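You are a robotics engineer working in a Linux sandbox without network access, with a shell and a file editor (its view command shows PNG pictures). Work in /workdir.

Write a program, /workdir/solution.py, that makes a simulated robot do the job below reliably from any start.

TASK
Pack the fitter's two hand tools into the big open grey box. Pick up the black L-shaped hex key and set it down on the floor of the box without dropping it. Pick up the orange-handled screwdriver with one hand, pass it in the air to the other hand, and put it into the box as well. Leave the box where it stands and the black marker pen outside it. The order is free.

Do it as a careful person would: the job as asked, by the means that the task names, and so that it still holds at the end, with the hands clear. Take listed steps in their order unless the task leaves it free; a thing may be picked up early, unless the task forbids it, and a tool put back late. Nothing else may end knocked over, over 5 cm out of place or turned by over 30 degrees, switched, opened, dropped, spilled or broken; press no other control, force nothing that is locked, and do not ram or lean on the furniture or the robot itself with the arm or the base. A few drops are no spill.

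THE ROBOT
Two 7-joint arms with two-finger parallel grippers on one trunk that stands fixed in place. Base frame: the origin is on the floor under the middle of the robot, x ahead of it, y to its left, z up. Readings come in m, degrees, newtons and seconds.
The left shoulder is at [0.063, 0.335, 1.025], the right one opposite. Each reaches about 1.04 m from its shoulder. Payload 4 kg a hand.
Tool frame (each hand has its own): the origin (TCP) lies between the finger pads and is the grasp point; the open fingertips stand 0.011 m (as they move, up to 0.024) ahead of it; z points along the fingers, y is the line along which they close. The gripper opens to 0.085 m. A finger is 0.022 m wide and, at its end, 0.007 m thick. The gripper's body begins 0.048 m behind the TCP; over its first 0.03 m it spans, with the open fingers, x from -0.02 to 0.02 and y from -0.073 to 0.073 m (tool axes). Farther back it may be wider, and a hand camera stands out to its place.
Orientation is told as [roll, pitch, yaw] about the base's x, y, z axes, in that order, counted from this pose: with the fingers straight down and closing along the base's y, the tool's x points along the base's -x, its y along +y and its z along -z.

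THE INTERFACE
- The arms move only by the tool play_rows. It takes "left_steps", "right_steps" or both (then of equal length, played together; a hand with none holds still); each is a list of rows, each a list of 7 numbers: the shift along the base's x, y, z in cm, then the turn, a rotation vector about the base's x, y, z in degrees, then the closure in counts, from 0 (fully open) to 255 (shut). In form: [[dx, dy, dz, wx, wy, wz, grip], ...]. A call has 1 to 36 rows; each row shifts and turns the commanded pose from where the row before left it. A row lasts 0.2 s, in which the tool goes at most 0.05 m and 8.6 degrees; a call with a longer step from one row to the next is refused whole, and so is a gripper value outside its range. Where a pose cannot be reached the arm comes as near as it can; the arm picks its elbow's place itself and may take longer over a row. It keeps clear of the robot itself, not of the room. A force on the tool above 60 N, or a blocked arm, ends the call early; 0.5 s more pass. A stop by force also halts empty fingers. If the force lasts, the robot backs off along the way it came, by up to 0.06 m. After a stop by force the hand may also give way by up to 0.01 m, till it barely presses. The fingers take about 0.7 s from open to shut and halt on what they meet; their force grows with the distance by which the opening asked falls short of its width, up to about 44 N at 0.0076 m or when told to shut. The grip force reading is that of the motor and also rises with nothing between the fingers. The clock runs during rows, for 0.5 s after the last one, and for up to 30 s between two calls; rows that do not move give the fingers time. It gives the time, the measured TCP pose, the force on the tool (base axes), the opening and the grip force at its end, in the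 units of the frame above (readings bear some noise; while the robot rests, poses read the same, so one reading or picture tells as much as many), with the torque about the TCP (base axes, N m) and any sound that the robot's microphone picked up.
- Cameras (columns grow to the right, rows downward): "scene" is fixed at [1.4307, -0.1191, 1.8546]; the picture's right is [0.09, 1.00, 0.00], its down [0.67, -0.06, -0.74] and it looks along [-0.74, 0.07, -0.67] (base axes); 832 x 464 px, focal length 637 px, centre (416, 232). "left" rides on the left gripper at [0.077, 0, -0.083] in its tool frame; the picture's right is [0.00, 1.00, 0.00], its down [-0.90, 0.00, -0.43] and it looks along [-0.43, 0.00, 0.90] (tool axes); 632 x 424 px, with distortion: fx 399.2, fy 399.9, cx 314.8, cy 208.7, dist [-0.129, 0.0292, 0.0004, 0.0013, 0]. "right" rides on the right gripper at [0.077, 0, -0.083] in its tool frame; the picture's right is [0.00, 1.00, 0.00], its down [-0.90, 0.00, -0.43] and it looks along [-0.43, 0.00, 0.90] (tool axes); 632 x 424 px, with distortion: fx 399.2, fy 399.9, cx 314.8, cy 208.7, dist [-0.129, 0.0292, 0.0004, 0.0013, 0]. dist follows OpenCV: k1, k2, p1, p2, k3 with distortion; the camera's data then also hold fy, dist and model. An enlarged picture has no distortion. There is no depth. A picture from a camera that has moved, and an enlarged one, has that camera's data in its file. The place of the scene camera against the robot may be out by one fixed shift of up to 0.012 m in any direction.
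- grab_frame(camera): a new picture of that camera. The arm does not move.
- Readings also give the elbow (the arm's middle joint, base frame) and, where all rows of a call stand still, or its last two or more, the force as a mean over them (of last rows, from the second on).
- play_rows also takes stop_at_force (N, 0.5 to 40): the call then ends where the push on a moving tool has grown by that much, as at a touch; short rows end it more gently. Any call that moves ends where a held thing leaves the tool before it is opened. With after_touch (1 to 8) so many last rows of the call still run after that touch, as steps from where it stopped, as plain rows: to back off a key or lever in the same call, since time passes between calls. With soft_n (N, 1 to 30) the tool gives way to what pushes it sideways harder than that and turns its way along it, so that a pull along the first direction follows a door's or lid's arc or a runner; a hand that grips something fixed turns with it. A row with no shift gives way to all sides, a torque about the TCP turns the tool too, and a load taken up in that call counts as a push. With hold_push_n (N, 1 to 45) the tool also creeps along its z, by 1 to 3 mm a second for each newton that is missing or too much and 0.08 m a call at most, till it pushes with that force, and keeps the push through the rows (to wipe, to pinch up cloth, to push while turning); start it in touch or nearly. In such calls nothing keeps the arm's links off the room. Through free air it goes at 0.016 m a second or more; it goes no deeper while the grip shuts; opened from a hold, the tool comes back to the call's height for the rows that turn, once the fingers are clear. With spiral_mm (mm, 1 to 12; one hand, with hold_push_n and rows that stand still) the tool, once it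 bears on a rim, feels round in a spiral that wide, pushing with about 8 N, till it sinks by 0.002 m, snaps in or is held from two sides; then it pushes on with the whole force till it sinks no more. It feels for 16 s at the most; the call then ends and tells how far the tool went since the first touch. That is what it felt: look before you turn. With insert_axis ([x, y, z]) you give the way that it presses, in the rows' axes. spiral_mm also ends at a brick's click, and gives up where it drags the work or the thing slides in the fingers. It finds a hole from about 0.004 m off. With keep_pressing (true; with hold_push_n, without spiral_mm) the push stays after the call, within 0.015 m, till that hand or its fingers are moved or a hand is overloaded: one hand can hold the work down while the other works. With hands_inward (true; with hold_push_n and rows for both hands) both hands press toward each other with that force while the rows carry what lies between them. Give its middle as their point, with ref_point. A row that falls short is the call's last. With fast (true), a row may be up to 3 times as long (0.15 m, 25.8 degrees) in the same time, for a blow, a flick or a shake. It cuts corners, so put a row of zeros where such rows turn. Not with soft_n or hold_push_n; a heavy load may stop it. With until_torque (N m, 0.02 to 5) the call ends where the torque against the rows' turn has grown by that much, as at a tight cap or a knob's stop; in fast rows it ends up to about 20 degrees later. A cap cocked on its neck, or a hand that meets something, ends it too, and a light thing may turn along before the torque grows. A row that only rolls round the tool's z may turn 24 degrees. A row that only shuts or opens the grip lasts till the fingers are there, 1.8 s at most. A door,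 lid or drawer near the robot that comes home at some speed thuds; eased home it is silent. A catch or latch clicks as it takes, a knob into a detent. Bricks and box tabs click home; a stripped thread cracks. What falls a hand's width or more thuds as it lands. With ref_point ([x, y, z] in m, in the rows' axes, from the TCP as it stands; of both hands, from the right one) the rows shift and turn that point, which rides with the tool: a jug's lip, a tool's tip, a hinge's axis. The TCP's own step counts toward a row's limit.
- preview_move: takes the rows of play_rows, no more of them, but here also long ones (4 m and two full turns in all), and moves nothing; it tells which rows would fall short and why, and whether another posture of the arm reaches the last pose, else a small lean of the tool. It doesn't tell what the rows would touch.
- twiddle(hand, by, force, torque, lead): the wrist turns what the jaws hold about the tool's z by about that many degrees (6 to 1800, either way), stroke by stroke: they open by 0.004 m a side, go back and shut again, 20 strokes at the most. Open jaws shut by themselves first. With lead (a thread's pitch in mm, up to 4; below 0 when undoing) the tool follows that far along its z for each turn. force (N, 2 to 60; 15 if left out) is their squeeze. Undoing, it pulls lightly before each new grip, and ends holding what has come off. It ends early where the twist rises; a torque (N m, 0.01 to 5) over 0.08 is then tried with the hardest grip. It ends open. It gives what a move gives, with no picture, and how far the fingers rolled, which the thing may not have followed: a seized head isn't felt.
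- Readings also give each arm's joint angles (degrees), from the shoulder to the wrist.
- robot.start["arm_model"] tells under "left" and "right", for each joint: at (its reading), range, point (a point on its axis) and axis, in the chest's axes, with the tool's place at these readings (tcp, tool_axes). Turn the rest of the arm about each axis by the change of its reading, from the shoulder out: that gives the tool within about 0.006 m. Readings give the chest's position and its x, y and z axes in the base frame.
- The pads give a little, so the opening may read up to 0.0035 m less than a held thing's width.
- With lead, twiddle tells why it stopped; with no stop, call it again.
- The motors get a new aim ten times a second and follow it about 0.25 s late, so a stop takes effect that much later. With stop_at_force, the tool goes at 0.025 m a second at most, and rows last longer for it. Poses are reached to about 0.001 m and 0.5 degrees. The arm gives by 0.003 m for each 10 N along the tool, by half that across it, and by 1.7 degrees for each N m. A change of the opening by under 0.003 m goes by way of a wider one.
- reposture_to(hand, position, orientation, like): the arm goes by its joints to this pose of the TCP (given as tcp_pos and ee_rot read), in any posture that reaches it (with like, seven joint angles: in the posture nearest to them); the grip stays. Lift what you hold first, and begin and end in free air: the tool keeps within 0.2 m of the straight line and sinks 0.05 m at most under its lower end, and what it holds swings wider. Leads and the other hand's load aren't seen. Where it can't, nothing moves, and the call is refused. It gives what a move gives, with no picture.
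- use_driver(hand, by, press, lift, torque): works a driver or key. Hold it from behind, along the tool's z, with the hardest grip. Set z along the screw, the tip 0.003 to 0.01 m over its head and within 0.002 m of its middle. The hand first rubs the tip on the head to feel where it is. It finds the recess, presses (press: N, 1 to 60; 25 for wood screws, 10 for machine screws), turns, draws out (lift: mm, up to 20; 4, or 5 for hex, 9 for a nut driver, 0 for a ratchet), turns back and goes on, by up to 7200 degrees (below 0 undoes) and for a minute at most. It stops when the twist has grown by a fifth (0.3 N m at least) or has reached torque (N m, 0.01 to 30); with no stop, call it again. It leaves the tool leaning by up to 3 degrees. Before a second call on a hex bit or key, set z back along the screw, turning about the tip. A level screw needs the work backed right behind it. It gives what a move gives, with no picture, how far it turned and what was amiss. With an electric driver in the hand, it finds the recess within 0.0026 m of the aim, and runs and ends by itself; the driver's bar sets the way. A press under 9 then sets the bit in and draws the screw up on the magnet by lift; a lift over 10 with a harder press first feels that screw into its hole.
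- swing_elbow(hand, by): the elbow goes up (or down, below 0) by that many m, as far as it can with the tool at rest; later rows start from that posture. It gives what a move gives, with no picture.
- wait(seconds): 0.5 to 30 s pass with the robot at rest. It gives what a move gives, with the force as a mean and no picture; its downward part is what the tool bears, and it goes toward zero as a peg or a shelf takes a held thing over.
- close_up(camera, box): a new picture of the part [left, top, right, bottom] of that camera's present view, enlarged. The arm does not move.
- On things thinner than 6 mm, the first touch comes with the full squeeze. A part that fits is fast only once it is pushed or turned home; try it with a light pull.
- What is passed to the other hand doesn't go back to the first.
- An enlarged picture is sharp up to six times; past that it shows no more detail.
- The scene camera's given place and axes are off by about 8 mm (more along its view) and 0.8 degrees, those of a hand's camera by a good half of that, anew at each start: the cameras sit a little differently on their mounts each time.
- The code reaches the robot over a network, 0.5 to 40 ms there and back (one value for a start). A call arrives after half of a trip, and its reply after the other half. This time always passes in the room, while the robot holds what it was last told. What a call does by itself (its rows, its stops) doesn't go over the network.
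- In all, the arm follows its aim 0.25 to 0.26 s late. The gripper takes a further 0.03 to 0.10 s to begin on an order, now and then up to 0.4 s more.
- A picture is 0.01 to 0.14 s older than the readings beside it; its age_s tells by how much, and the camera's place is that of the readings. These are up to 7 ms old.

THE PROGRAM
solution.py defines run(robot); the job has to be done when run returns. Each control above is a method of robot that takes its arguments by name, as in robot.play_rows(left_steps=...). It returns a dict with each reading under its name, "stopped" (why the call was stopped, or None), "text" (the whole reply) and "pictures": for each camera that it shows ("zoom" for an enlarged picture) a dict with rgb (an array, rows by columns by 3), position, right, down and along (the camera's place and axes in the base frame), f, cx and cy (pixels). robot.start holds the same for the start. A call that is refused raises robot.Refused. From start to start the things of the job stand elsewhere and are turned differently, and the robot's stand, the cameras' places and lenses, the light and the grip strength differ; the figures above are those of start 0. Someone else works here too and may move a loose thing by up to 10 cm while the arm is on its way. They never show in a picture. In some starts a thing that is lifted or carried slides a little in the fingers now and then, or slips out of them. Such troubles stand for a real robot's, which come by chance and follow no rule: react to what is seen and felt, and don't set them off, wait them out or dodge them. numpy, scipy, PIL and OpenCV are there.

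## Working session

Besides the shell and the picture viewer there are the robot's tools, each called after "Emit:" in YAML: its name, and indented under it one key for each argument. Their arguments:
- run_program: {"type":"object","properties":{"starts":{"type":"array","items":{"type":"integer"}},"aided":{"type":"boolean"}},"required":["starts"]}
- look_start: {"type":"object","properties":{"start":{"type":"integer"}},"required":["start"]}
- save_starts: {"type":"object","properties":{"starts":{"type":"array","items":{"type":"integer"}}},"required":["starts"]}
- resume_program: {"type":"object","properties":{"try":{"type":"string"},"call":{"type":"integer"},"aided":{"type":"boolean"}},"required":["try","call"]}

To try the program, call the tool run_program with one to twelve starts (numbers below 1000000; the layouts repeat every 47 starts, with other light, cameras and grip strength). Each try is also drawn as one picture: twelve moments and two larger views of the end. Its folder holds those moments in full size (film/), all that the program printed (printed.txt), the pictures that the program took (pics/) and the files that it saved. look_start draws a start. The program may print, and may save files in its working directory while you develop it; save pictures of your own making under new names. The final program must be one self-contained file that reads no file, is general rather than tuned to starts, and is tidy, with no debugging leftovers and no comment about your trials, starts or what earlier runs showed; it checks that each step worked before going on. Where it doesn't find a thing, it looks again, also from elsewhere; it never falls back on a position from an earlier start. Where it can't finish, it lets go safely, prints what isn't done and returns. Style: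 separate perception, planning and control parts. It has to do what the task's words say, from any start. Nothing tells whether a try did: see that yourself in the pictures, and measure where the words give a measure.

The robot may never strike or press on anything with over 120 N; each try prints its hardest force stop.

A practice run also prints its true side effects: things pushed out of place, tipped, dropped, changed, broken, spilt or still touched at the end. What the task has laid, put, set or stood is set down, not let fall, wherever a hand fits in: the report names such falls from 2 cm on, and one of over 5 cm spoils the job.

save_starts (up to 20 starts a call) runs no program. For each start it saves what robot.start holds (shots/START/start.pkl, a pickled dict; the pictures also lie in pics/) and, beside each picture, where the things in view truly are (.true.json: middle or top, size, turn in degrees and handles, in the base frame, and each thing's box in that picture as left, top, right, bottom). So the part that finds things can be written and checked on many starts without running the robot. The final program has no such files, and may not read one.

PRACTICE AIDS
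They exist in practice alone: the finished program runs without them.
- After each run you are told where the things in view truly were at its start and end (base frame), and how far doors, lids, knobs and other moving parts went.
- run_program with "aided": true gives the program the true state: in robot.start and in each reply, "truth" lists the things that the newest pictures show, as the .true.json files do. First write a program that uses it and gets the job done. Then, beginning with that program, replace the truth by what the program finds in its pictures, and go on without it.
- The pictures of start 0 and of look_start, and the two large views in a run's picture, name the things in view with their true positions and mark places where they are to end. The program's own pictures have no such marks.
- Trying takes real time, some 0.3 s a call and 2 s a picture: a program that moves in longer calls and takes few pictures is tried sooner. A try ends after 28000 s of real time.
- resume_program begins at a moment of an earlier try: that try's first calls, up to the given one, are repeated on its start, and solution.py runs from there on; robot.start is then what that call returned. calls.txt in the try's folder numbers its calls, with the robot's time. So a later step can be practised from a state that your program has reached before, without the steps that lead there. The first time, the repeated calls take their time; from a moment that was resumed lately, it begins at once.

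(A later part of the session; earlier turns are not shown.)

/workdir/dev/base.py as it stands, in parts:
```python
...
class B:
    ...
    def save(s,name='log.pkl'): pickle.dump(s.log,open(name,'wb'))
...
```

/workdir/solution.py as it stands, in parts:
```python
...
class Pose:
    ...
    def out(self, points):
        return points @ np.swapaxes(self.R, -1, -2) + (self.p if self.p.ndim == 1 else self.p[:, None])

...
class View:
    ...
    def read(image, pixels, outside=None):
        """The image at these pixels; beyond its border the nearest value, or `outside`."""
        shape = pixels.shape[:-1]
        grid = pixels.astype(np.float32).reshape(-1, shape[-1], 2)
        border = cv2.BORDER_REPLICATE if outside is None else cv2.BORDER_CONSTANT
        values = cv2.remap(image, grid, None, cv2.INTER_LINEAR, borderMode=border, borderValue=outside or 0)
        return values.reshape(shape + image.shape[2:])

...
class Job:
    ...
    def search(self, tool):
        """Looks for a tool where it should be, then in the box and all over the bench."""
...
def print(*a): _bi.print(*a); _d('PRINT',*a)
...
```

Emit:
run_program:
  starts: [75,110,122,94,96,98,101,102,104,106,108,109]
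  aided: true

```text
start 75: the simulator could not run this start; take another

start 110: the simulator could not run this start; take another

start 122: the simulator could not run this start; take another

start 94: the program ran to its end; ended at 225 s after 85 calls; force stops 0; side effects: none; picture: runs/028_start94/film.png
truly, at the start (base frame, m): hex key middle [0.62, -0.122, 0.802], turned 160.0 degrees; grey tote middle [0.631, 0.15, 0.89], turned 0.0 degrees; cross screwdriver middle [0.55, -0.283, 0.815], turned -34.0 degrees; amber charger hood middle [0.718, -0.177, 0.873], turned to -0.0 degrees (shut 0.0, open 80.0); red charger probe middle [0.718, -0.229, 0.856], slid to 0.0 (shut 0.0, open 0.013)
truly, at the end (base frame, m): hex key middle [0.647, 0.15, 0.806], turned -121.0 degrees; grey tote middle [0.631, 0.15, 0.89], turned 0.0 degrees; cross screwdriver middle [0.583, 0.176, 0.817], turned 49.0 degrees
truly, parts that move: amber charger hood turns from 0 (shut) to 80 (open) degrees: -0 at the start, -0 to -0 on the way, -0 at the end; red charger probe slides from 0 (shut) to 13 (open) mm: 0 at the start, 0 to 0 on the way, 0 at the end; red tester probe slides from 0 (shut) to 13 (open) mm: 0 at the start, 0 to 0 on the way, 0 at the end; orange charge button slides from 0 (shut) to 3 (open) mm: -0 at the start, -0 to -0 on the way, -0 at the end; black charge dial turns from 0 (shut) to 90 (open) degrees: 0 at the start, 0 to 0 on the way, 0 at the end; tester contact pin slides from 0 (shut) to 4 (open) mm: -0 at the start, -0 to -0 on the way, -0 at the end; green test button slides from 0 (shut) to 3 (open) mm: -0 at the start, -0 to -0 on the way, -0 at the end; charger contact pin slides from 0 (shut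) to 4 (open) mm: -0 at the start, -0 to -0 on the way, -0 at the end
The hex key is packed.
The screwdriver is packed.

start 96: the program ran to its end; ended at 216 s after 78 calls; force stops 0; side effects: none; picture: runs/028_start96/film.png
truly, at the start (base frame, m): hex key middle [0.548, -0.167, 0.802], turned 75.0 degrees; grey tote middle [0.832, 0.169, 0.89], turned -12.0 degrees; cross screwdriver middle [0.632, -0.368, 0.815], turned -53.0 degrees
truly, at the end (base frame, m): hex key middle [0.755, 0.146, 0.806], turned 135.0 degrees; grey tote middle [0.832, 0.169, 0.89], turned -12.0 degrees; cross screwdriver middle [0.832, 0.166, 0.817], turned -70.0 degrees
truly, parts that move: amber charger hood turns from 0 (shut) to 80 (open) degrees: -0 at the start, -0 to -0 on the way, -0 at the end; red tester probe slides from 0 (shut) to 13 (open) mm: 0 at the start, 0 to 0 on the way, 0 at the end; orange charge button slides from 0 (shut) to 3 (open) mm: -0 at the start, -0 to -0 on the way, -0 at the end; red charger probe slides from 0 (shut) to 13 (open) mm: 0 at the start, 0 to 0 on the way, 0 at the end; black charge dial turns from 0 (shut) to 90 (open) degrees: 0 at the start, 0 to 0 on the way, 0 at the end; green test button slides from 0 (shut) to 3 (open) mm: -0 at the start, -0 to -0 on the way, -0 at the end; tester contact pin slides from 0 (shut) to 4 (open) mm: -0 at the start, -0 to -0 on the way, -0 at the end; charger contact pin slides from 0 (shut) to 4 (open) mm: -0 at the start, -0 to -0 on the way, -0 at the end
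The hex key is packed.
The screwdriver is packed.

start 98: the program ran to its end; ended at 258 s after 98 calls; force stops 0; side effects: none; picture: runs/028_start98/film.png
truly, at the start (base frame, m): hex key middle [0.628, -0.421, 0.802], turned 86.0 degrees; grey tote middle [0.619, 0.091, 0.89], turned 70.0 degrees; cross screwdriver middle [0.563, -0.411, 0.815], turned 86.0 degrees
truly, at the end (base frame, m): hex key middle [0.638, 0.085, 0.806], turned -165.0 degrees; grey tote middle [0.619, 0.091, 0.89], turned 70.0 degrees; cross screwdriver middle [0.615, 0.151, 0.816], turned -153.0 degrees; red tester probe middle [0.772, -0.57, 0.856], slid to 0.0 (shut 0.0, open 0.013)
truly, parts that move: red tester probe slides from 0 (shut) to 13 (open) mm: 0 at the start, 0 to 0 on the way, 0 at the end; amber charger hood turns from 0 (shut) to 80 (open) degrees: -0 at the start, -0 to -0 on the way, -0 at the end; red charger probe slides from 0 (shut) to 13 (open) mm: 0 at the start, 0 to 0 on the way, 0 at the end; orange charge button slides from 0 (shut) to 3 (open) mm: -0 at the start, -0 to -0 on the way, -0 at the end; black charge dial turns from 0 (shut) to 90 (open) degrees: 0 at the start, 0 to 0 on the way, 0 at the end; green test button slides from 0 (shut) to 3 (open) mm: -0 at the start, -0 to -0 on the way, -0 at the end; tester contact pin slides from 0 (shut) to 4 (open) mm: -0 at the start, -0 to -0 on the way, -0 at the end; charger contact pin slides from 0 (shut) to 4 (open) mm: -0 at the start, -0 to -0 on the way, -0 at the end
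Setback: the hex key slipped out of the right hand.
The hex key is packed.
The screwdriver is packed.

start 101: the program ran to its end; ended at 213 s after 80 calls; force stops 0; side effects: none; picture: runs/028_start101/film.png
truly, at the start (base frame, m): hex key middle [0.668, -0.075, 0.802], turned -151.0 degrees; grey tote middle [0.61, 0.153, 0.89], turned 7.0 degrees; cross screwdriver middle [0.474, -0.188, 0.815], turned -103.0 degrees
truly, at the end (base frame, m): hex key middle [0.63, 0.153, 0.806], turned -136.0 degrees; grey tote middle [0.61, 0.153, 0.89], turned 7.0 degrees; cross screwdriver middle [0.564, 0.171, 0.817], turned 49.0 degrees; red tester probe middle [0.722, -0.57, 0.856], slid to 0.0 (shut 0.0, open 0.013); orange charge button middle [0.72, -0.348, 0.845], slid to -0.0 (shut 0.0, open 0.003)
truly, parts that move: red tester probe slides from 0 (shut) to 13 (open) mm: 0 at the start, 0 to 0 on the way, 0 at the end; orange charge button slides from 0 (shut) to 3 (open) mm: -0 at the start, -0 to -0 on the way, -0 at the end; amber charger hood turns from 0 (shut) to 80 (open) degrees: -0 at the start, -0 to -0 on the way, -0 at the end; red charger probe slides from 0 (shut) to 13 (open) mm: 0 at the start, 0 to 0 on the way, 0 at the end; black charge dial turns from 0 (shut) to 90 (open) degrees: 0 at the start, 0 to 0 on the way, 0 at the end; tester contact pin slides from 0 (shut) to 4 (open) mm: -0 at the start, -0 to -0 on the way, -0 at the end; green test button slides from 0 (shut) to 3 (open) mm: -0 at the start, -0 to -0 on the way, -0 at the end; charger contact pin slides from 0 (shut) to 4 (open) mm: -0 at the start, -0 to -0 on the way, -0 at the end
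The hex key is packed.
The screwdriver is packed.

start 102: the program ran to its end; ended at 216 s after 81 calls; force stops 0; side effects: none; picture: runs/028_start102/film.png
truly, at the start (base frame, m): hex key middle [0.691, -0.079, 0.802], turned 24.0 degrees; grey tote middle [0.901, 0.159, 0.89], turned 168.0 degrees; cross screwdriver middle [0.593, -0.235, 0.815], turned 92.0 degrees
truly, at the end (base frame, m): hex key middle [0.87, 0.178, 0.806], turned -15.0 degrees; grey tote middle [0.901, 0.159, 0.89], turned 168.0 degrees; cross screwdriver middle [0.902, 0.118, 0.816], turned 12.0 degrees
truly, parts that move: red charger probe slides from 0 (shut) to 13 (open) mm: 0 at the start, 0 to 0 on the way, 0 at the end; amber charger hood turns from 0 (shut) to 80 (open) degrees: -0 at the start, -0 to -0 on the way, -0 at the end; tester contact pin slides from 0 (shut) to 4 (open) mm: -0 at the start, -0 to -0 on the way, -0 at the end; orange charge button slides from 0 (shut) to 3 (open) mm: -0 at the start, -0 to -0 on the way, -0 at the end; red tester probe slides from 0 (shut) to 13 (open) mm: 0 at the start, 0 to 0 on the way, 0 at the end; black charge dial turns from 0 (shut) to 90 (open) degrees: 0 at the start, 0 to 0 on the way, 0 at the end; charger contact pin slides from 0 (shut) to 4 (open) mm: -0 at the start, -0 to -0 on the way, -0 at the end; green test button slides from 0 (shut) to 3 (open) mm: -0 at the start, -0 to -0 on the way, -0 at the end
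The hex key is packed.
The screwdriver is packed.

start 104: the simulator could not run this start; take another

start 106: the simulator could not run this start; take another

start 108: the simulator could not run this start; take another

start 109: the program ran to its end; ended at 231 s after 78 calls; force stops 0; side effects: none; picture: runs/028_start109/film.png
truly, at the start (base frame, m): hex key middle [0.679, -0.319, 0.802], turned -61.0 degrees; grey tote middle [0.968, 0.081, 0.89], turned 5.0 degrees; cross screwdriver middle [0.578, -0.282, 0.815], turned -97.0 degrees
truly, at the end (base frame, m): hex key middle [0.963, 0.02, 0.806], turned -55.0 degrees; grey tote middle [0.968, 0.081, 0.89], turned 5.0 degrees; cross screwdriver middle [1.025, 0.091, 0.816], turned -34.0 degrees; red tester probe middle [0.772, -0.57, 0.856], slid to 0.0 (shut 0.0, open 0.013)
truly, parts that move: red tester probe slides from 0 (shut) to 13 (open) mm: 0 at the start, 0 to 0 on the way, 0 at the end; amber charger hood turns from 0 (shut) to 80 (open) degrees: -0 at the start, -0 to -0 on the way, -0 at the end; red charger probe slides from 0 (shut) to 13 (open) mm: 0 at the start, 0 to 0 on the way, 0 at the end; orange charge button slides from 0 (shut) to 3 (open) mm: -0 at the start, -0 to -0 on the way, -0 at the end; black charge dial turns from 0 (shut) to 90 (open) degrees: 0 at the start, 0 to 0 on the way, 0 at the end; tester contact pin slides from 0 (shut) to 4 (open) mm: -0 at the start, -0 to -0 on the way, -0 at the end; charger contact pin slides from 0 (shut) to 4 (open) mm: -0 at the start, -0 to -0 on the way, -0 at the end; green test button slides from 0 (shut) to 3 (open) mm: -0 at the start, -0 to -0 on the way, -0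 at the end
The hex key is packed.
The screwdriver is packed.
```

```bash
cd /workdir; ls -d runs/028*; for d in runs/028*; do echo $d $(ls $d | tr '\n' ' '); done; python dev/sum.py '028_*' 2>&1 | cut -c1-600; free -g; nproc; df -h /workdir | tail -1; du -sh runs
```

```text
runs/028_start101
runs/028_start102
runs/028_start104
runs/028_start106
runs/028_start108
runs/028_start109
runs/028_start110
runs/028_start122
runs/028_start75
runs/028_start94
runs/028_start96
runs/028_start98
runs/028_start101 calls.txt dbg.txt film film.png log.pkl pics printed.txt solution.py
runs/028_start102 calls.txt dbg.txt film film.png log.pkl pics printed.txt solution.py
runs/028_start104 dbg.txt log.pkl pics printed.txt solution.py
runs/028_start106 dbg.txt pics printed.txt solution.py
runs/028_start108 dbg.txt pics printed.txt solution.py
runs/028_start109 calls.txt dbg.txt film film.png log.pkl pics printed.txt solution.py
runs/028_start110 dbg.txt pics printed.txt solution.py
runs/028_start122 dbg.txt pics printed.txt solution.py
runs/028_start75 dbg.txt pics printed.txt solution.py
runs/028_start94 calls.txt dbg.txt film film.png log.pkl pics printed.txt solution.py
runs/028_start96 calls.txt dbg.txt film film.png log.pkl pics printed.txt solution.py
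runs/028_start98 calls.txt dbg.txt film film.png log.pkl pics printed.txt solution.py
028_start101: [l0.21/l12/0.036]; pick K; still 0.81/2.1; box 0.55 0.2; put l c0.08 l12; [r0.00/l0/-0.016]; pick S; still 0.88/0.9; held 0.83/6.9/-1.5; box 0.60 0.3; put l c0.61 l0; box 0.60 0.2
028_start102: [l0.91/l24/0.036]; pick K; still 0.83/1.0; box 0.83 0.3; put l c0.29 l24; [r0.00/l0/-0.016]; pick S; still 0.87/1.0; held 0.77/2.1/0.1; box 0.85 0.3; put l c1.94 l23; box 0.87 0.4
028_start104: [l0.64/l12/0.036]; pick K; still 0.84/0.6; box 0.88 0.4; put l c0.51 l12; !!#35 tstopped in row 7 (left hand): the held thing left the tool; the commanded pose is now the measured one; [r0.00/l0/-0.016]; pick S; still 0.90/0.5; held 0.74/4.4/-0.4; box 0.88 0.4; put l c0.97 l16; box 0.86 0.7
028_start106: [r1.50/l0/0.021]; pick K; still 0.59/1.8; box 0.75 0.8; put r c0.05 l0; [r0.00/l0/-0.016]; pick S; !!p[ 0.4841 -0.2936  0.83  ] gap 0.0443 F[0.2, -0.3, -0.3] q[ -8  34 -19 107  16  41  77]  heard: thud; still 0.00/11.0; !screwdriver isn't between the fingers.; [r0.00/l0/-0.016]; pick S; still 0.89/3.5; held 0.89/3.1/-0.0
028_start108: [l4.29/l12/0.052]; pick K; still 0.66/0.6; put l c3.86 l37; [r0.00/l0/-0.016]; pick S; still 0.92/3.6; held 0.92/1.6/-0.3
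028_start109: [l4.36/l34/0.052]; pick K; still 0.73/2.8; box 0.78 0.1; put l c2.94 l35; [r0.00/l0/-0.016]; pick S; still 0.89/0.4; held 0.83/3.9/-1.3; box 0.75 0.1; put l c4.28 l39; box 0.78 0.2
028_start110: slide K; search K; [r1.64/l24/0.068]; pick K; still 0.82/0.7; box 0.60 0.6; put r c0.22 l24; [r0.00/l0/-0.016]; pick S; still 0.00/16.7; !screwdriver isn't between the fingers.; [r0.00/l0/-0.016]; pick S
028_start122: slide K; search K; [l0.73/l24/0.036]; pick K; still 0.69/1.8; put l c0.17 l24; [r0.00/l0/-0.016]; pick S; still 0.92/1.3
028_start75: slide K; search K; [l0.72/l24/0.036]; pick K; still 0.70/0.9; box 0.79 0.4; put l c0.17 l24; [r0.00/l0/-0.016]; pick S; still 0.92/1.1
028_start94: [l0.18/l12/0.036]; pick K; still 0.62/0.6; box 0.54 0.4; put l c0.04 l12; [r0.00/l0/-0.016]; pick S; still 0.90/0.6; held 0.82/4.6/-0.1; box 0.60 0.2; put l c0.65 l0; box 0.62 0.2
028_start96: [l0.51/l12/0.036]; pick K; still 0.61/1.6; box 0.63 0.3; put l c0.38 l12; [r0.00/l0/-0.016]; pick S; still 0.89/1.4; held 0.83/5.6/-1.2; box 0.60 3.1; put l c1.34 l20; box 0.62 2.9
028_start98: [r0.14/l0/0.036]; pick K; still 0.72/1.8; box 0.82 2.8; put r c0.14 l0; !!#33 tstopped in row 10 (right hand): the held thing left the tool; the commanded pose is now the measured one; !hex key slipped out of the right hand.; search K; [l0.00/l0/0.036]; pick K; still 0.75/1.5; box 0.80 0.3; put l c0.00 l0; [r0.00/l0/-0.016]; pick S; still 0.83/0.9; held 0.79/1.8/0.8; box 0.74 1.0; put l c0.68 l0; box 0.77 1.1
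               total        used        free      shared  buff/cache   available
Mem:               3           0           3           0           0           3
Swap:              0           0           0
2
/dev/vda        252G  4.6G   77G   6% /
3.0G	runs
```

```bash
cd /workdir && grep -n "" runs/028_start98/dbg.txt | sed -n '/best_pick/,/put_down/p' | cut -c1-260 | head -70
```

```text
33: > best_pick hex key
34: < best_pick A(right c0.14 [ 0.6434 -0.414   0.8244] lean 0 q[-8 44  0 64  0 72 94]) (0.036, 0, 0) 0.9s 
35: > pick hex key
36:   #20 t64.0 play r n16 f p[ 0.6449 -0.4136  0.9254] gap 0.0853 F[-0.1, -0.4, 1.1] q[-3 44 11 64 -8 73 99] 
37:   #21 grab_frame {'camera': 'right'}
38:   SEEN hex key [1.0] S([ 0.6471 -0.3776  0.8025] yaw -94.7 z-1 sc 0.57) err mm [0.1 0.1 0.5] true yaw 86.0 tilt 0
39:   #22 t66.1 play r n1 f p[ 0.6449 -0.4138  0.9249] gap 0.0205 F[0.3, -0.6, -1.0] q[-3 44 12 64 -8 73 99] 
40:   #23 t67.2 play r n3 f p[ 0.6435 -0.4134  0.9247] gap 0.0205 F[-0.2, -0.3, 0.8] q[-3 44 11 65 -8 72 99] 
41:   #24 t71.4 play r n7 f5 p[ 0.6441 -0.4124  0.8306] gap 0.0205 F[-0.4, 0.9, 0.1] q[ -3  50  11  71 -10  61 100] 
42:   #25 t73.9 play r n11 f3 p[ 0.6442 -0.4141  0.8241] gap 0.0202 F[-1.0, -0.3, 1.0] q[ -3  50  11  71 -10  60 100] stopped in row 10 (right hand): TOUCH;
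43:   #26 t75.5 play r n5 f p[ 0.6443 -0.4141  0.824 ] gap 0.0202 F[-0.9, -0.4, 2.3] q[ -3  50  11  71 -10  60 100] 
44:   #27 grab_frame {'camera': 'right'}
45:   STILL S([ 0.647  -0.3794  0.8025] yaw -94.6 z-1 sc 0.72) apart 1.8 err mm [-0.  -1.7  0.5] true yaw 86.0 tilt 0
46:   #28 t76.7 play r n1 f p[ 0.6444 -0.4142  0.8242] gap 0.0059 F[-1.1, -0.5, 2.9] q[ -3  50  11  72 -10  59 101] 
47:   #29 t78.1 play r n4 f p[ 0.6439 -0.4139  0.8317] gap 0.0059 F[0.2, 0.6, -0.5] q[ -3  49  11  72 -10  60 100] 
48:   #30 t80.2 play r n8 f p[ 0.6451 -0.4136  0.902 ] gap 0.0059 F[-0.1, -0.3, -0.3] q[-3 45 11 66 -8 70 99] 
49: > pack hex key
50:   #31 t86.3 play r n25 f p[0.569  0.0276 1.0343] gap 0.0052 F[0.9, 0.0, 0.1] q[ 44  48  32  37 -24  98 -56] 
51:   #32 grab_frame {'camera': 'scene'}
52:   BOXCHECK 0.82 2.8 False
53:   way A(right c0.14 [0.5701 0.0292 0.8287] lean 0 q[ 35  48   0  36   0  97 -65])
54:   > put_down hex key
66: > best_pick hex key
67: < best_pick A(left c0.00 [0.5882 0.0751 0.8284] lean 0 q[ 26  43   0  65   0  72 -29]) (0.036, 0, 0) 0.7s 
68: > pick hex key
69:   #39 t111.1 play l n9 f p[0.5877 0.0758 0.926 ] gap 0.0851 F[0.2, -0.4, 0.4] q[ 35  43  20  66 -14  73 -20] 
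70:   #40 grab_frame {'camera': 'left'}
71:   cal left 5 [-0.0002 -0.0004 -0.0015 -0.0009  0.0023  0.0015]
72:   SEEN hex key [0.98] S([0.6218 0.0767 0.8065] yaw -176.3 z-1 sc 0.54) err mm [1.2 2.2 0.5] true yaw 4.0 tilt 0
73:   #41 t113.9 play l n1 f p[0.5877 0.0753 0.9265] gap 0.0201 F[0.5, 0.1, -0.2] q[ 35  43  20  66 -14  73 -20] 
74:   #42 t115.0 play l n3 f p[0.5863 0.0737 0.9284] gap 0.0201 F[0.2, -0.2, 0.8] q[ 36  43  20  65 -14  74 -20] 
75:   #43 t119.2 play l n7 f5 p[0.5859 0.0746 0.8367] gap 0.0201 F[-0.3, 0.6, 0.5] q[ 36  49  20  73 -17  61 -18] 
76:   #44 t122.2 play l n13 f3 p[0.5851 0.0745 0.828 ] gap 0.0201 F[-0.6, 0.1, 0.9] q[ 36  50  20  73 -17  60 -18] stopped in row 12 (left hand): TOUCH; 
77:   #45 t123.7 play l n5 f p[0.5851 0.0745 0.828 ] gap 0.0201 F[0.0, -0.4, 0.5] q[ 36  49  19  73 -17  60 -18] 
78:   #46 t125.2 play l n5 f p[0.5851 0.0745 0.828 ] gap 0.0201 F[0.2, 0.3, 2.8] q[ 36  49  19  73 -17  60 -18] 
79:   #47 grab_frame {'camera': 'left'}
80:   STILL S([0.621  0.0754 0.8065] yaw -176.6 z-1 sc 0.75) apart 1.5 err mm [0.4 1.3 0.5] true yaw 4.0 tilt 0
81:   #48 t130.9 play l n1 f p[0.5856 0.0743 0.8281] gap 0.0063 F[0.6, 0.6, 4.5] q[ 36  49  19  73 -17  60 -18] 
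82:   #49 t132.3 play l n4 f p[0.5851 0.0741 0.8343] gap 0.0063 F[0.4, 0.4, 0.1] q[ 36  49  19  73 -17  61 -18] 
83:   #50 t134.4 play l n8 f p[0.5865 0.0736 0.9065] gap 0.0063 F[0.1, -0.5, -0.4] q[ 36  44  20  68 -15  70 -19] 
84: > pack hex key
85:   #51 t140.8 play l n27 f p[0.6226 0.0998 1.0332] gap 0.0063 F[-1.1, 0.2, 0.0] q[ 16  45 -17  42  12  93 137] 
86:   #52 grab_frame {'camera': 'scene'}
87:   BOXCHECK 0.80 0.3 False
88:   way A(left c0.00 [0.6237 0.098  0.8287] lean 0 q[ 22  45   0  42   0  94 143])
89:   > put_down hex key
99: > best_pick screwdriver
100: < best_pick A(right c0.00 [ 0.5626 -0.4282  0.822 ] lean 0 q[-11  34   0  84   0  63 -83]) (-0.016, 0, 0) 0.4s 
101: > pick screwdriver
102:   #60 t165.9 play l n17 f p[0.4207 0.4988 1.1199] gap 0.0848 F[-0.1, 0.8, -0.7] q[-24  11   2  80   0  88 116] 
103:   #61 t168.8 play r n11 f p[ 0.5624 -0.4295  0.9214] gap 0.0198 F[0.2, 0.5, -0.5] q[  5  35  27  84 -16  65 -70] 
104:   #62 t170.2 play r n1 f p[ 0.5625 -0.4295  0.9219] gap 0.0854 F[0.6, -1.0, 0.5] q[  5  35  27  84 -16  65 -70] 
105:   #63 grab_frame {'camera': 'right'}
106:   SEEN screwdriver [0.9] S([ 0.5625 -0.4119  0.8121] yaw 85.5 z1 sc 0.46) err mm [-0.5 -0.9 -2.9] true yaw 86.0 tilt 0
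107:   #64 t172.8 play r n1 f p[ 0.5625 -0.4295  0.9218] gap 0.0445 F[0.1, -1.0, 0.6] q[  5  35  27  84 -16  65 -70] 
108:   #65 t174.0 play r n3 f p[ 0.5608 -0.4272  0.9226] gap 0.0445 F[0.0, 0.8, -0.5] q[  5  35  27  85 -17  64 -70] 
109:   #66 t178.2 play r n7 f5 p[ 0.5617 -0.4267  0.8306] gap 0.0445 F[-0.4, -0.1, 0.1] q[  4  42  24  91 -20  51 -67] 
110:   #67 t180.9 play r n13 f3 p[ 0.5619 -0.4276  0.822 ] gap 0.0445 F[-0.4, -0.1, -0.1] q[  3  42  24  92 -21  50 -66] stopped in row 11 (right hand): TOUCH;
111:   #68 grab_frame {'camera': 'right'}
112:   STILL S([ 0.5619 -0.4112  0.8121] yaw 85.5 z1 sc 0.83) apart 0.9 err mm [-1.1 -0.2 -2.9] true yaw 86.0 tilt 0
113:   #69 t182.9 play r n1 f p[ 0.5623 -0.4275  0.8239] gap 0.0271 F[0.2, -1.8, 2.8] q[  3  42  24  91 -20  50 -66] 
114:   #70 t184.3 play r n4 f p[ 0.5616 -0.4287  0.83  ] gap 0.0271 F[0.7, 0.8, -1.2] q[  3  42  24  91 -20  51 -67] 
115:   #71 t186.4 play r n8 f p[ 0.5625 -0.4264  0.9023] gap 0.0271 F[-0.7, 0.2, -0.3] q[  5  36  26  86 -17  62 -69] 
116: > plan_pass 
117: < plan_pass G((-0.069, 0, 0) [0.069  0.     0.0092] ax [1. 0. 0.]) A(right c1.58 [ 0.5513 -0.2478  1.0178] lean 45 q[ -24   30    0   76  -42   92 -152]) A(left c1.58 [ 0.499  -0.2335  1.0165] lean 45 q[ 32  31   0  75 -46  57 -12]) 15.9s 
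118: > pass_on screwdriver
119:   #72 t194.6 play r n19 f p[ 0.5516 -0.2486  1.0161] gap 0.0271 F[-0.5, 0.8, -0.2] q[   2   32   29   89  -56   88 -140] 
120:   #73 t198.5 play l n12 f p[0.5638 0.2003 1.0914] gap 0.0848 F[0.6, -0.7, -0.5] q[ -1  20  -4  77 -20  73  53] 
121:   #74 t201.6 play l n12 f p[ 0.4977 -0.1633  1.0856] gap 0.0848 F[-1.0, 0.2, 0.6] q[ 28  31  -6  75 -42  55 -14] 
122:   #75 grab_frame {'camera': 'right'}
```

```bash
cd /workdir && dmesg 2>/dev/null | tail -15 | cut -c1-200; for s in 104 106 108 110 122 75; do echo "== $s"; cat runs/028_start$s/printed.txt | tail -3; tail -2 runs/028_start$s/dbg.txt | cut -c1-160; ls -l --time-style=full-iso runs/028_start$s/dbg.txt | cut -c24-; done; ls -l runs/028_start*/log.pkl
```

```text
== 104
The hex key is packed.
The screwdriver is packed.
   PRINT The hex key is packed.
   PRINT The screwdriver is packed.
t 11138 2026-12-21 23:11:17.825022947 +0000 runs/028_start104/dbg.txt
== 106
Setback: the screwdriver isn't between the fingers.
   #73 t184.9 play r n6 f p[ 0.4637 -0.389   1.0041] gap 0.0473 F[0.3, -0.4, -1.2] q[ -15   35   24   82  -37  101 -118] 
   #74 t186.8 play r n7 f p[ 0.42   -0.4989  1.1207] gap 0.0473 F[0.3, 0.1, 0.7] q[  -3   12   29   81   -6   89 -118] 
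t 10387 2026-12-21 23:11:26.065023231 +0000 runs/028_start106/dbg.txt
== 108
   #61 t195.0 play r n11 f p[ 0.5156 -0.318   0.9776] gap 0.0471 F[-0.1, -1.0, 0.1] q[ -12   37   20   86  -47   91 -135] 
 > pack screwdriver
t 8623 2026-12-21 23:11:30.365023379 +0000 runs/028_start108/dbg.txt
== 110
Setback: the screwdriver isn't between the fingers.
 < best_pick A(right c0.00 [ 0.5435 -0.2472  0.822 ] lean 0 q[10 31  0 88  0 61 89]) (-0.016, 0, 0) 0.3s 
 > pick screwdriver
t 9611 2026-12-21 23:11:29.221023340 +0000 runs/028_start110/dbg.txt
== 122
   #71 t197.2 play r n7 f p[ 0.6194 -0.2462  0.9654] gap 0.0273 F[0.6, 0.8, -0.4] q[ -4  41  -2  66 -20  78  14] 
   #72 t199.1 play r n7 f p[ 0.6508 -0.2475  0.9566] gap 0.0273 F[-0.4, 0.5, -0.3] q[-19  47 -10  70 -39  74  24] 
t 9852 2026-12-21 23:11:29.129023337 +0000 runs/028_start122/dbg.txt
== 75
   #72 t204.1 play r n7 f p[ 0.6183 -0.2436  0.9667] gap 0.0273 F[0.0, -0.7, -1.3] q[  0  40   6  66 -25  79  17] 
   #73 t206.1 play r n7 f p[ 0.6522 -0.2492  0.9563] gap 0.0273 F[-0.5, 0.0, -0.6] q[-15  47  -2  69 -45  77  28] 
t 10033 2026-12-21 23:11:29.157023338 +0000 runs/028_start75/dbg.txt
-rw-r--r-- 1 agent agent 20539220 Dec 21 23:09 runs/028_start101/log.pkl
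-rw-r--r-- 1 agent agent 20498749 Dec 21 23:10 runs/028_start102/log.pkl
-rw-r--r-- 1 agent agent 20554270 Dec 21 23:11 runs/028_start104/log.pkl
-rw-r--r-- 1 agent agent 20518403 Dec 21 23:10 runs/028_start109/log.pkl
-rw-r--r-- 1 agent agent 20554940 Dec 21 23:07 runs/028_start94/log.pkl
-rw-r--r-- 1 agent agent 20530400 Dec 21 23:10 runs/028_start96/log.pkl
-rw-r--r-- 1 agent agent 24177959 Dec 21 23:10 runs/028_start98/log.pkl
```

```bash
cd /workdir && sed -n 53,65p runs/028_start98/dbg.txt | cut -c1-330; echo; sed -n '/> pick hex/,/best_pick screw/p' runs/028_start104/dbg.txt | cut -c1-300
```

```text
   way A(right c0.14 [0.5701 0.0292 0.8287] lean 0 q[ 35  48   0  36   0  97 -65])
   > put_down hex key
     #33 t93.9 play r n12 f5 p[0.5704 0.0308 0.8738] gap 0.0 F[-0.4, -0.3, -0.2] q[ 48  53  31  59 -26  74 -51] stopped in row 10 (right hand): the held thing left the tool; the commanded pose is now the measured one
     #34 t94.8 play r n1 f p[0.5703 0.0307 0.8736] gap 0.0198 F[1.2, -0.3, 0.4] q[ 48  53  31  59 -26  74 -51] 
 PRINT Setback: the hex key slipped out of the right hand.
 > search hex key
   #35 t101.0 play r n26 f p[ 0.4202 -0.4997  1.1201] gap 0.0198 F[-0.3, -0.4, -0.9] q[  23   18   68   81  -17   92 -106] 
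   #36 t102.5 swin r n0 f p[ 0.4203 -0.4996  1.1202] gap 0.0198 F[-0.5, -0.4, 0.6] q[  10   14   47   81  -10   90 -114] 
   #37 t106.9 play l n18 f p[0.5409 0.0336 1.1138] gap 0.0851 F[-0.1, -0.6, 0.3] q[ 58  21  28  76   5  65 -36] 
   #38 grab_frame {'camera': 'left'}
   cal left 4 [-0.0003 -0.0004 -0.0015 -0.0006  0.003   0.0008]
   SEEN hex key [1.0] S([0.6241 0.0775 0.8065] yaw -176.3 z-1 sc 0.42) err mm [3.5 3.1 0.5] true yaw 4.0 tilt 0
   SEEN hex key [1.0] S([0.6241 0.0775 0.8065] yaw -176.3 z-1 sc 0.57) err mm [3.5 3.1 0.5] true yaw 4.0 tilt 0

 > pick hex key
   #19 t66.6 play r n12 f p[ 0.4205 -0.5001  1.1193] gap 0.085 F[0.5, 1.0, -0.2] q[ 3 12 37 81 -7 89 34] 
   #20 t73.1 play l n27 f p[ 0.5078 -0.1515  0.924 ] gap 0.0851 F[-0.5, 0.6, -0.2] q[ 65  49  32  59 -17  68 -36] 
   #21 t74.4 swin l n0 f p[ 0.509  -0.1516  0.9239] gap 0.0851 F[0.6, -0.4, 0.1] q[ 59  48  18  58  -5  66 -42] 
   #22 grab_frame {'camera': 'left'}
   cal left 4 [ 0.0026  0.0071  0.0154  0.0001 -0.0009 -0.0026]
   SEEN hex key [1.0] S([ 0.5632 -0.157   0.8025] yaw 177.0 z-1 sc 0.57) err mm [-0.6 -1.2  0.5] true yaw -3.0 tilt 0
   #23 t77.2 play l n1 f p[ 0.5087 -0.1517  0.9237] gap 0.0196 F[-0.4, 0.6, 0.5] q[ 59  48  18  58  -6  66 -42] 
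   #24 t78.4 play l n3 f p[ 0.5062 -0.1536  0.9246] gap 0.0196 F[0.2, 0.2, -0.5] q[ 59  48  18  58  -6  67 -43] 
   #25 t82.7 play l n7 f5 p[ 0.526  -0.155   0.8339] gap 0.0196 F[-0.4, -1.8, 0.7] q[ 58  55  17  61  -6  57 -42] 
   #26 t85.3 play l n12 f3 p[ 0.5261 -0.1556  0.8259] gap 0.0196 F[-0.2, 0.7, 0.1] q[ 58  55  17  61  -6  56 -42] stopped in row 10 (left hand): TOUCH; 
   #27 t86.8 play l n5 f p[ 0.5261 -0.1556  0.8258] gap 0.0196 F[0.2, 0.2, 2.2] q[ 58  55  17  61  -6  56 -42] 
   #28 grab_frame {'camera': 'left'}
   STILL S([ 0.5627 -0.1569  0.8025] yaw 176.9 z-1 sc 0.84) apart 0.6 err mm [-1.1 -1.   0.5] true yaw -3.0 tilt 0
   #29 t88.2 play l n1 f p[ 0.526  -0.1554  0.826 ] gap 0.0058 F[0.5, -0.3, 3.1] q[ 58  55  17  61  -6  56 -43] 
   #30 t89.5 play l n4 f p[ 0.5267 -0.1545  0.8327] gap 0.0059 F[-0.5, -0.2, 0.3] q[ 57  55  17  61  -6  57 -42] 
   #31 t91.7 play l n8 f p[ 0.5258 -0.1562  0.9049] gap 0.0059 F[0.6, -0.6, -1.3] q[ 57  51  17  55  -6  66 -42] 
 > pack hex key
   #32 t97.3 play l n20 f p[0.7449 0.1472 1.0367] gap 0.0059 F[-0.5, -0.2, -1.2] q[ 20  57  17  17  -9  96 -29] 
   #33 grab_frame {'camera': 'scene'}
   BOXCHECK 0.88 0.4 False
   way A(left c0.51 [0.7691 0.1536 0.8304] lean 12 q[ 18  57   0  18   6  95 -31])
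   > put_down hex key
     #34 t106.0 play l n12 f5 p[0.7695 0.1533 0.8401] gap 0.0059 F[0.1, 1.2, 0.4] q[ 22  62  18  44 -11  65 -26] 
     #35 t108.0 play l n31 f3 p[0.7685 0.1533 0.8342] gap 0.0 F[0.9, 0.4, 0.8] q[ 22  62  18  44 -11  64 -26] stopped in row 7 (left hand): the held thing left the tool; the commanded pose is now the measured one
     #36 t108.9 play l n1 f p[0.7684 0.1533 0.8346] gap 0.0137 F[-0.8, 0.3, 0.9] q[ 22  62  18  44 -11  64 -26] 
     #37 t110.5 play l n5 f p[0.7661 0.1529 0.8461] gap 0.0137 F[0.3, 0.2, 0.1] q[ 22  61  18  44 -11  65 -26] 
     #38 t114.0 play l n15 f p[0.7456 0.1482 1.0355] gap 0.0137 F[-0.2, -0.1, 0.5] q[ 20  56  18  20 -10  94 -28] 
     #39 t115.4 play l n1 f p[0.7455 0.1481 1.0356] gap 0.0853 F[0.6, -0.4, 0.5] q[ 20  56  18  20 -10  94 -28] 
     #40 grab_frame {'camera': 'left'}
     cal left 5 [ 0.0026  0.0071  0.0154  0.     -0.0008 -0.0027]
     SEEN hex key [1.0] S([0.801  0.1777 0.8065] yaw -160.5 z-1 sc 0.42) err mm [ 0.7 -0.6  0.5] true yaw 19.0 tilt 0
 > best_pick screwdriver
```

```bash
cd /workdir && ls -l --time-style=full-iso runs/028_start75/solution.py runs/028_start94/solution.py runs/028_start94/film.png runs/028_start109/film.png| cut -c24-; cat dev/t_gap.py; python - <<'E'
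import glob,re
for d in sorted(glob.glob('/workdir/runs/0[12]*')):
    try: t=open(d+'/dbg.txt').read().split('\n')
    except: continue
    on=False; seq=[]; out=[]
    for l in t:
        s=l.strip()
        if s.startswith('> pick hex'): on=True; seq=[]; armed=False
        if on and s.startswith('STILL'): armed=True
        if on and armed and s.startswith('#'):
            m=re.search(r't([\d.]+) play .* gap ([\d.]+)',s)
            if m:
                g=float(m.group(2))
                if g>0.009: on=False; out.append(seq)
                else: seq.append(round(g*1e4))
    for seq in out:
        if len(seq)>2 and (max(seq)-min(seq)>2): print(d.split('/')[-1],seq)
E
```

```text
t 1270888 1970-01-01 00:00:00.000000000 +0000 runs/028_start109/film.png
t  104922 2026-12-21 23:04:32.702888550 +0000 runs/028_start75/solution.py
t 1373446 1970-01-01 00:00:00.000000000 +0000 runs/028_start94/film.png
t  104922 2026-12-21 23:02:14.697072317 +0000 runs/028_start94/solution.py
import pickle,glob,sys,numpy as np
for d in [d for a in sys.argv[1:] for d in sorted(glob.glob('/workdir/runs/'+a))]:
    try: s,L=pickle.load(open(d+'/log.pkl','rb'))
    except Exception: continue
    for h in ('left','right'):
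        seq=[]
        for n,k,r,st in L:
            rows=k.get(h+'_steps')
            if not rows: continue
            if rows[-1][6]==255 and (r[h+'_finger_gap']<.008):
                t=[x for x in (r.get('truth') or []) if x['name']=='hex key']
                seq.append((r[h+'_finger_gap'],r[h+'_grip_force'],t[0].get('tilt') if t else None,r['t']))
            elif seq:
                if seq[0][0]>.002: print(d[-11:],h[0],'F%.0f'%seq[0][1],'%.0fs'%(seq[-1][3]-seq[0][3]),' '.join('%d/%s'%(round(g*1e4),t) for g,f,t,_ in seq))
                seq=[]
011_start4 [59, 59, 59, 63, 63, 0, 0, 0, 0]
011_start4 [61, 55, 51, 51, 58, 58]
011_start9 [61, 61, 61, 61, 61, 53]
012_start12 [61, 58, 49, 49, 56, 56]
012_start18 [59, 54, 54, 54, 54, 0]
012_start7 [59, 59, 59, 59, 54, 54]
019_start61 [61, 61, 61, 55, 55, 55, 55]
020_start12 [58, 55, 49, 49, 54, 54]
020_start4 [60, 60, 60, 66, 66, 66]
021_start61 [61, 61, 61, 61, 0]
021_start62 [57, 57, 57, 54, 54, 54, 54, 54, 54, 54, 54, 54, 54, 54, 54, 54, 54, 54, 54, 54, 54, 54, 54, 54, 54, 54, 54, 54]
025_start23 [59, 59, 59, 56, 56, 56]
025_start26 [64, 60, 57, 57, 57, 59, 59]
025_start27 [60, 60, 60, 60, 60, 60, 57]
026_start24 [60, 60, 60, 57, 57, 57]
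028_start104 [58, 59, 59, 59, 59, 0]
028_start106 [60, 60, 48, 54, 57, 57]
028_start94 [57, 57, 54, 54, 54, 54]
028_start98 [59, 59, 59, 52, 0]
```

```bash
cd /workdir && sed -n 26,35p runs/028_start98/calls.txt | cut -c1-200; python - <<'E'
import pickle,numpy as np
np.set_printoptions(precision=2,suppress=True,linewidth=200)
s,L=pickle.load(open('runs/028_start98/log.pkl','rb'))
for i in (27,28,29,30,32):
    n,k,r,st=L[i]
    print(i+1,n,{a:b for a,b in k.items() if 'steps' not in a},r['right_grip_force'],r['right_finger_gap'],[t for t in r['truth'] or [] if 'hex' in t['name']])
print(np.array(L[30][1]['right_steps']))
print(L[32][1])
E
```

```text
26 75.5 s play_rows
27 75.5 s grab_frame
28 76.7 s play_rows
29 78.1 s play_rows
30 80.2 s play_rows
31 86.3 s play_rows
32 86.4 s grab_frame
33 93.9 s play_rows
34 94.8 s play_rows
35 101.0 s play_rows
28 play_rows {} 21.1 0.0059 [{'name': 'hex key', 'centre': [0.629, -0.421, 0.803], 'size': [0.095, 0.036, 0.005], 'yaw': 85.0, 'tilt': 0, 'foot_top_z': [0.8, 0.805], 'handles': [[0.643, -0.432, 0.802]]}]
29 play_rows {} 20.8 0.0059 [{'name': 'hex key', 'centre': [0.628, -0.421, 0.81], 'size': [0.095, 0.036, 0.005], 'yaw': 85.0, 'tilt': 1, 'foot_top_z': [0.807, 0.813], 'handles': [[0.643, -0.431, 0.81]]}]
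30 play_rows {} 20.7 0.0059 [{'name': 'hex key', 'centre': [0.629, -0.42, 0.881], 'size': [0.095, 0.036, 0.005], 'yaw': 85.0, 'tilt': 1, 'foot_top_z': [0.878, 0.884], 'handles': [[0.644, -0.431, 0.88]]}]
31 play_rows {} 19.2 0.0052 [{'name': 'hex key', 'centre': [0.568, 0.043, 1.019], 'size': [0.095, 0.036, 0.005], 'yaw': -30.0, 'tilt': 32, 'foot_top_z': [1.007, 1.031], 'handles': [[0.553, 0.037, 1.011]]}]
33 play_rows {'stop_at_force': 5} 16.7 0.0 [{'name': 'hex key', 'centre': [0.575, 0.087, 0.806], 'size': [0.095, 0.036, 0.005], 'yaw': 4.0, 'tilt': 0, 'foot_top_z': [0.804, 0.809], 'handles': [[0.567, 0.071, 0.806]]}]
[[ -0.    -0.03   0.07   0.02  -0.02  -0.04 255.  ]
 [  0.16   0.12   1.12   0.13   0.05   0.19 255.  ]
 [  0.22   0.15   2.26   0.16   0.07   0.26 255.  ]
 [  0.1    0.05   3.45   0.04   0.03   0.12 255.  ]
 [ -0.12   0.15   3.16  -0.13  -0.04  -0.87 255.  ]
 [ -0.07   1.03   2.13  -0.14  -0.05  -3.29 255.  ]
 [  0.08   2.01   1.09  -0.07  -0.03  -5.54 255.  ]
 [  0.14   2.73   0.37   0.     0.    -7.06 255.  ]
 [  0.01   2.74   0.37   0.     0.    -7.06 255.  ]
 [ -0.12   2.73   0.37   0.     0.    -7.06 255.  ]
 [ -0.25   2.72   0.37  -0.     0.    -7.06 255.  ]
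 [ -0.38   2.71   0.37  -0.     0.    -7.06 255.  ]
 [ -0.51   2.68   0.37  -0.     0.    -7.06 255.  ]
 [ -0.63   2.66   0.37  -0.     0.    -7.06 255.  ]
 [ -0.76   2.62   0.37  -0.     0.    -7.06 255.  ]
 [ -0.88   2.58   0.37  -0.     0.    -7.06 255.  ]
 [ -1.     2.53   0.37  -0.     0.    -7.06 255.  ]
 [ -1.12   2.48   0.37  -0.     0.    -7.06 255.  ]
 [ -1.24   2.42   0.37  -0.     0.    -7.06 255.  ]
 [ -1.35   2.35   0.37  -0.     0.    -7.06 255.  ]
 [ -1.46   2.28   0.36  -0.     0.    -7.06 255.  ]
 [ -0.47   1.89  -0.64  -0.     0.    -4.76 255.  ]
 [  0.57   1.54  -1.69  -0.    -0.    -2.41 255.  ]
 [  1.05   0.76  -1.87  -0.    -0.    -0.05 255.  ]
 [  0.52   0.36  -0.96  -0.    -0.    -0.   255.  ]]
{'right_steps': [[0.0035281734538150644, 0.005187836822946254, -0.6521149767174661, 0.0028852961721092694, -0.0016691854093706202, 0.003333332487176552, 255.0], [0.007056346907630129, 0.010375673645892855, -1.3042299534349544, 0.005770592344218528, -0.003338370818741263, 0.006666664974340502, 255.0], [0.010584520361456295, 0.015563510468839109, -1.9563449301524205, 0.00865588851632782, -0.0050075562281118886, 0.009999997461525184, 255.0], [0.010584520361445193, 0.015563510468839109, -1.9563449301524205, 0.008655888516327807, -0.005007556228111879, 0.009999997461522329, 255.0], [0.010584520361445193, 0.015563510468839109, -1.9563449301524205, 0.008655888516327793, -0.005007556228111898, 0.009999997461518738, 255.0], [0.010584520361456295, 0.015563510468839109, -1.9563449301524316, 0.008655888516327835, -0.005007556228111887, 0.009999997461522622, 255.0], [0.010584520361445193, 0.015563510468839109, -1.9563449301524205, 0.008655888516327787, -0.005007556228111884, 0.009999997461522692, 255.0], [0.010584520361445193, 0.015563510468839109, -1.9563449301524205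, 0.008655888516327828, -0.005007556228111876, 0.009999997461519411, 255.0], [0.010584520361445193, 0.015563510468839109, -1.9563449301524205, 0.00865588851632779, -0.0050075562281118955, 0.009999997461516532, 255.0], [0.010584520361456295, 0.015563510468839109, -1.9563449301524205, 0.008655888516327773, -0.005007556228111862, 0.009999997461526577, 255.0], [0.007056346907630129, 0.010375673645892855, -1.3042299534349433, 0.005770592344218561, -0.003338370818741266, 0.006666664974345177, 255.0], [0.0035281734538150644, 0.005187836822946254, -0.6521149767174883, 0.0028852961721092733, -0.0016691854093706334, 0.0033333324871747836, 255.0]], 'stop_at_force': 5}
```

```bash
cd /workdir && cat > dev/exp1.py <<'E'
import numpy as np, pickle
from PIL import Image
E
python - <<'E'
import pickle
s,L=pickle.load(open('/workdir/runs/028_start98/log.pkl','rb'))
rows=L[30][1]['right_steps']; down=L[32][1]['right_steps']
open('/workdir/solution.py','w').write(f'''
import numpy as np
from PIL import Image
rows={rows}
down={down}
def run(robot):
    ims=[]
    def note(tag,r,pic=True):
        if pic:
            z=robot.close_up(camera="right",box=[265,130,365,230]); ims.append(np.array(Image.fromarray(z["pictures"]["zoom"]["rgb"]).resize((300,300))))
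        k=[t for t in (r.get("truth") or []) if "hex" in t["name"]]
        print(tag,r["t"],r["right_finger_gap"],r["right_grip_force"],r["right_tcp_pos"],k and (k[0]["tilt"],k[0]["foot_top_z"]),r["stopped"])
    Image.fromarray(robot.grab_frame(camera="right")["pictures"]["right"]["rgb"]).save("full.png")
    for i in range(4): note("wait",robot.wait(seconds=1 if i==0 else 10))
    note("carry",robot.play_rows(right_steps=rows))
    for i in range(2): note("wait",robot.wait(seconds=10))
    note("down",robot.play_rows(right_steps=down,stop_at_force=5))
    Image.fromarray(np.vstack([np.hstack(ims[:4]),np.hstack(ims[4:])])).save("zooms.png")
''')
E
```

```text
(no output)
```

Emit:
resume_program:
  try: "028_start98"
  call: 30
  aided: true

```text
start 98: the program ran to its end; ended at 149 s after 17 calls; force stops 0; side effects: hex key is still touched; hex key does not stay where it was left; picture: runs/029_start98/film.png
truly, at the start (base frame, m): hex key middle [0.628, -0.421, 0.802], turned 86.0 degrees; grey tote middle [0.619, 0.091, 0.89], turned 70.0 degrees; cross screwdriver middle [0.563, -0.411, 0.815], turned 86.0 degrees
truly, at the end (base frame, m): hex key middle [0.57, 0.047, 0.823], turned -31.0 degrees; grey tote middle [0.619, 0.091, 0.89], turned 70.0 degrees; cross screwdriver middle [0.563, -0.411, 0.815], turned 86.0 degrees; top left drawer middle [0.651, -0.023, 0.647], slid to 0.0 (shut 0.0, open 0.38); amber charger hood middle [0.768, -0.227, 0.873], turned to -0.0 degrees (shut 0.0, open 80.0); red charger probe middle [0.768, -0.279, 0.856], slid to 0.0 (shut 0.0, open 0.013); middle left drawer middle [0.646, -0.023, 0.471], slid to 0.0 (shut 0.0, open 0.38); orange charge button middle [0.77, -0.348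, 0.845], slid to -0.0 (shut 0.0, open 0.003)
truly, parts that move: red tester probe slides from 0 (shut) to 13 (open) mm: 0 at the start, 0 to 0 on the way, 0 at the end; amber charger hood turns from 0 (shut) to 80 (open) degrees: -0 at the start, -0 to -0 on the way, -0 at the end; red charger probe slides from 0 (shut) to 13 (open) mm: 0 at the start, 0 to 0 on the way, 0 at the end; orange charge button slides from 0 (shut) to 3 (open) mm: -0 at the start, -0 to -0 on the way, -0 at the end; black charge dial turns from 0 (shut) to 90 (open) degrees: 0 at the start, 0 to 0 on the way, 0 at the end; green test button slides from 0 (shut) to 3 (open) mm: -0 at the start, -0 to -0 on the way, -0 at the end; top left drawer slides from 0 (shut) to 380 (open) mm: 0 at the start, 0 to 0 on the way, 0 at the end; middle left drawer slides from 0 (shut) to 380 (open) mm: 0 at the start, 0 to 0 on the way, 0 at the end
wait 81.9 0.0059 20.7 [0.6457, -0.4136, 0.9021] (0, [0.878, 0.883]) None
wait 92.5 0.0059 20.5 [0.6457, -0.4136, 0.9021] (0, [0.878, 0.883]) None
wait 103.0 0.0059 20.5 [0.6457, -0.4136, 0.9021] (0, [0.878, 0.883]) None
wait 113.6 0.0059 20.9 [0.6457, -0.4136, 0.9021] (0, [0.878, 0.883]) None
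carry 119.2 0.0059 20.1 [0.5695, 0.0278, 1.0347] (0, [1.01, 1.016]) None
wait 129.8 0.0059 20.6 [0.569, 0.0281, 1.0347] (0, [1.01, 1.016]) None
wait 140.3 0.0059 20.9 [0.569, 0.028, 1.0347] (0, [1.01, 1.016]) None
down 148.7 0.0054 19.2 [0.5707, 0.0312, 0.8393] (31, [0.812, 0.835]) None
```

```bash
cd /workdir/runs/029_start98 && ls && python -c "
from PIL import Image
a=Image.open('full.png');b=Image.open('zooms.png');c=Image.new('RGB',(1200,1024));c.paste(b,(0,0));c.paste(a,(0,600));c.save('/tmp/v.png')"
```

```text
calls.txt
film
film.png
full.png
pics
printed.txt
solution.py
zooms.png
```

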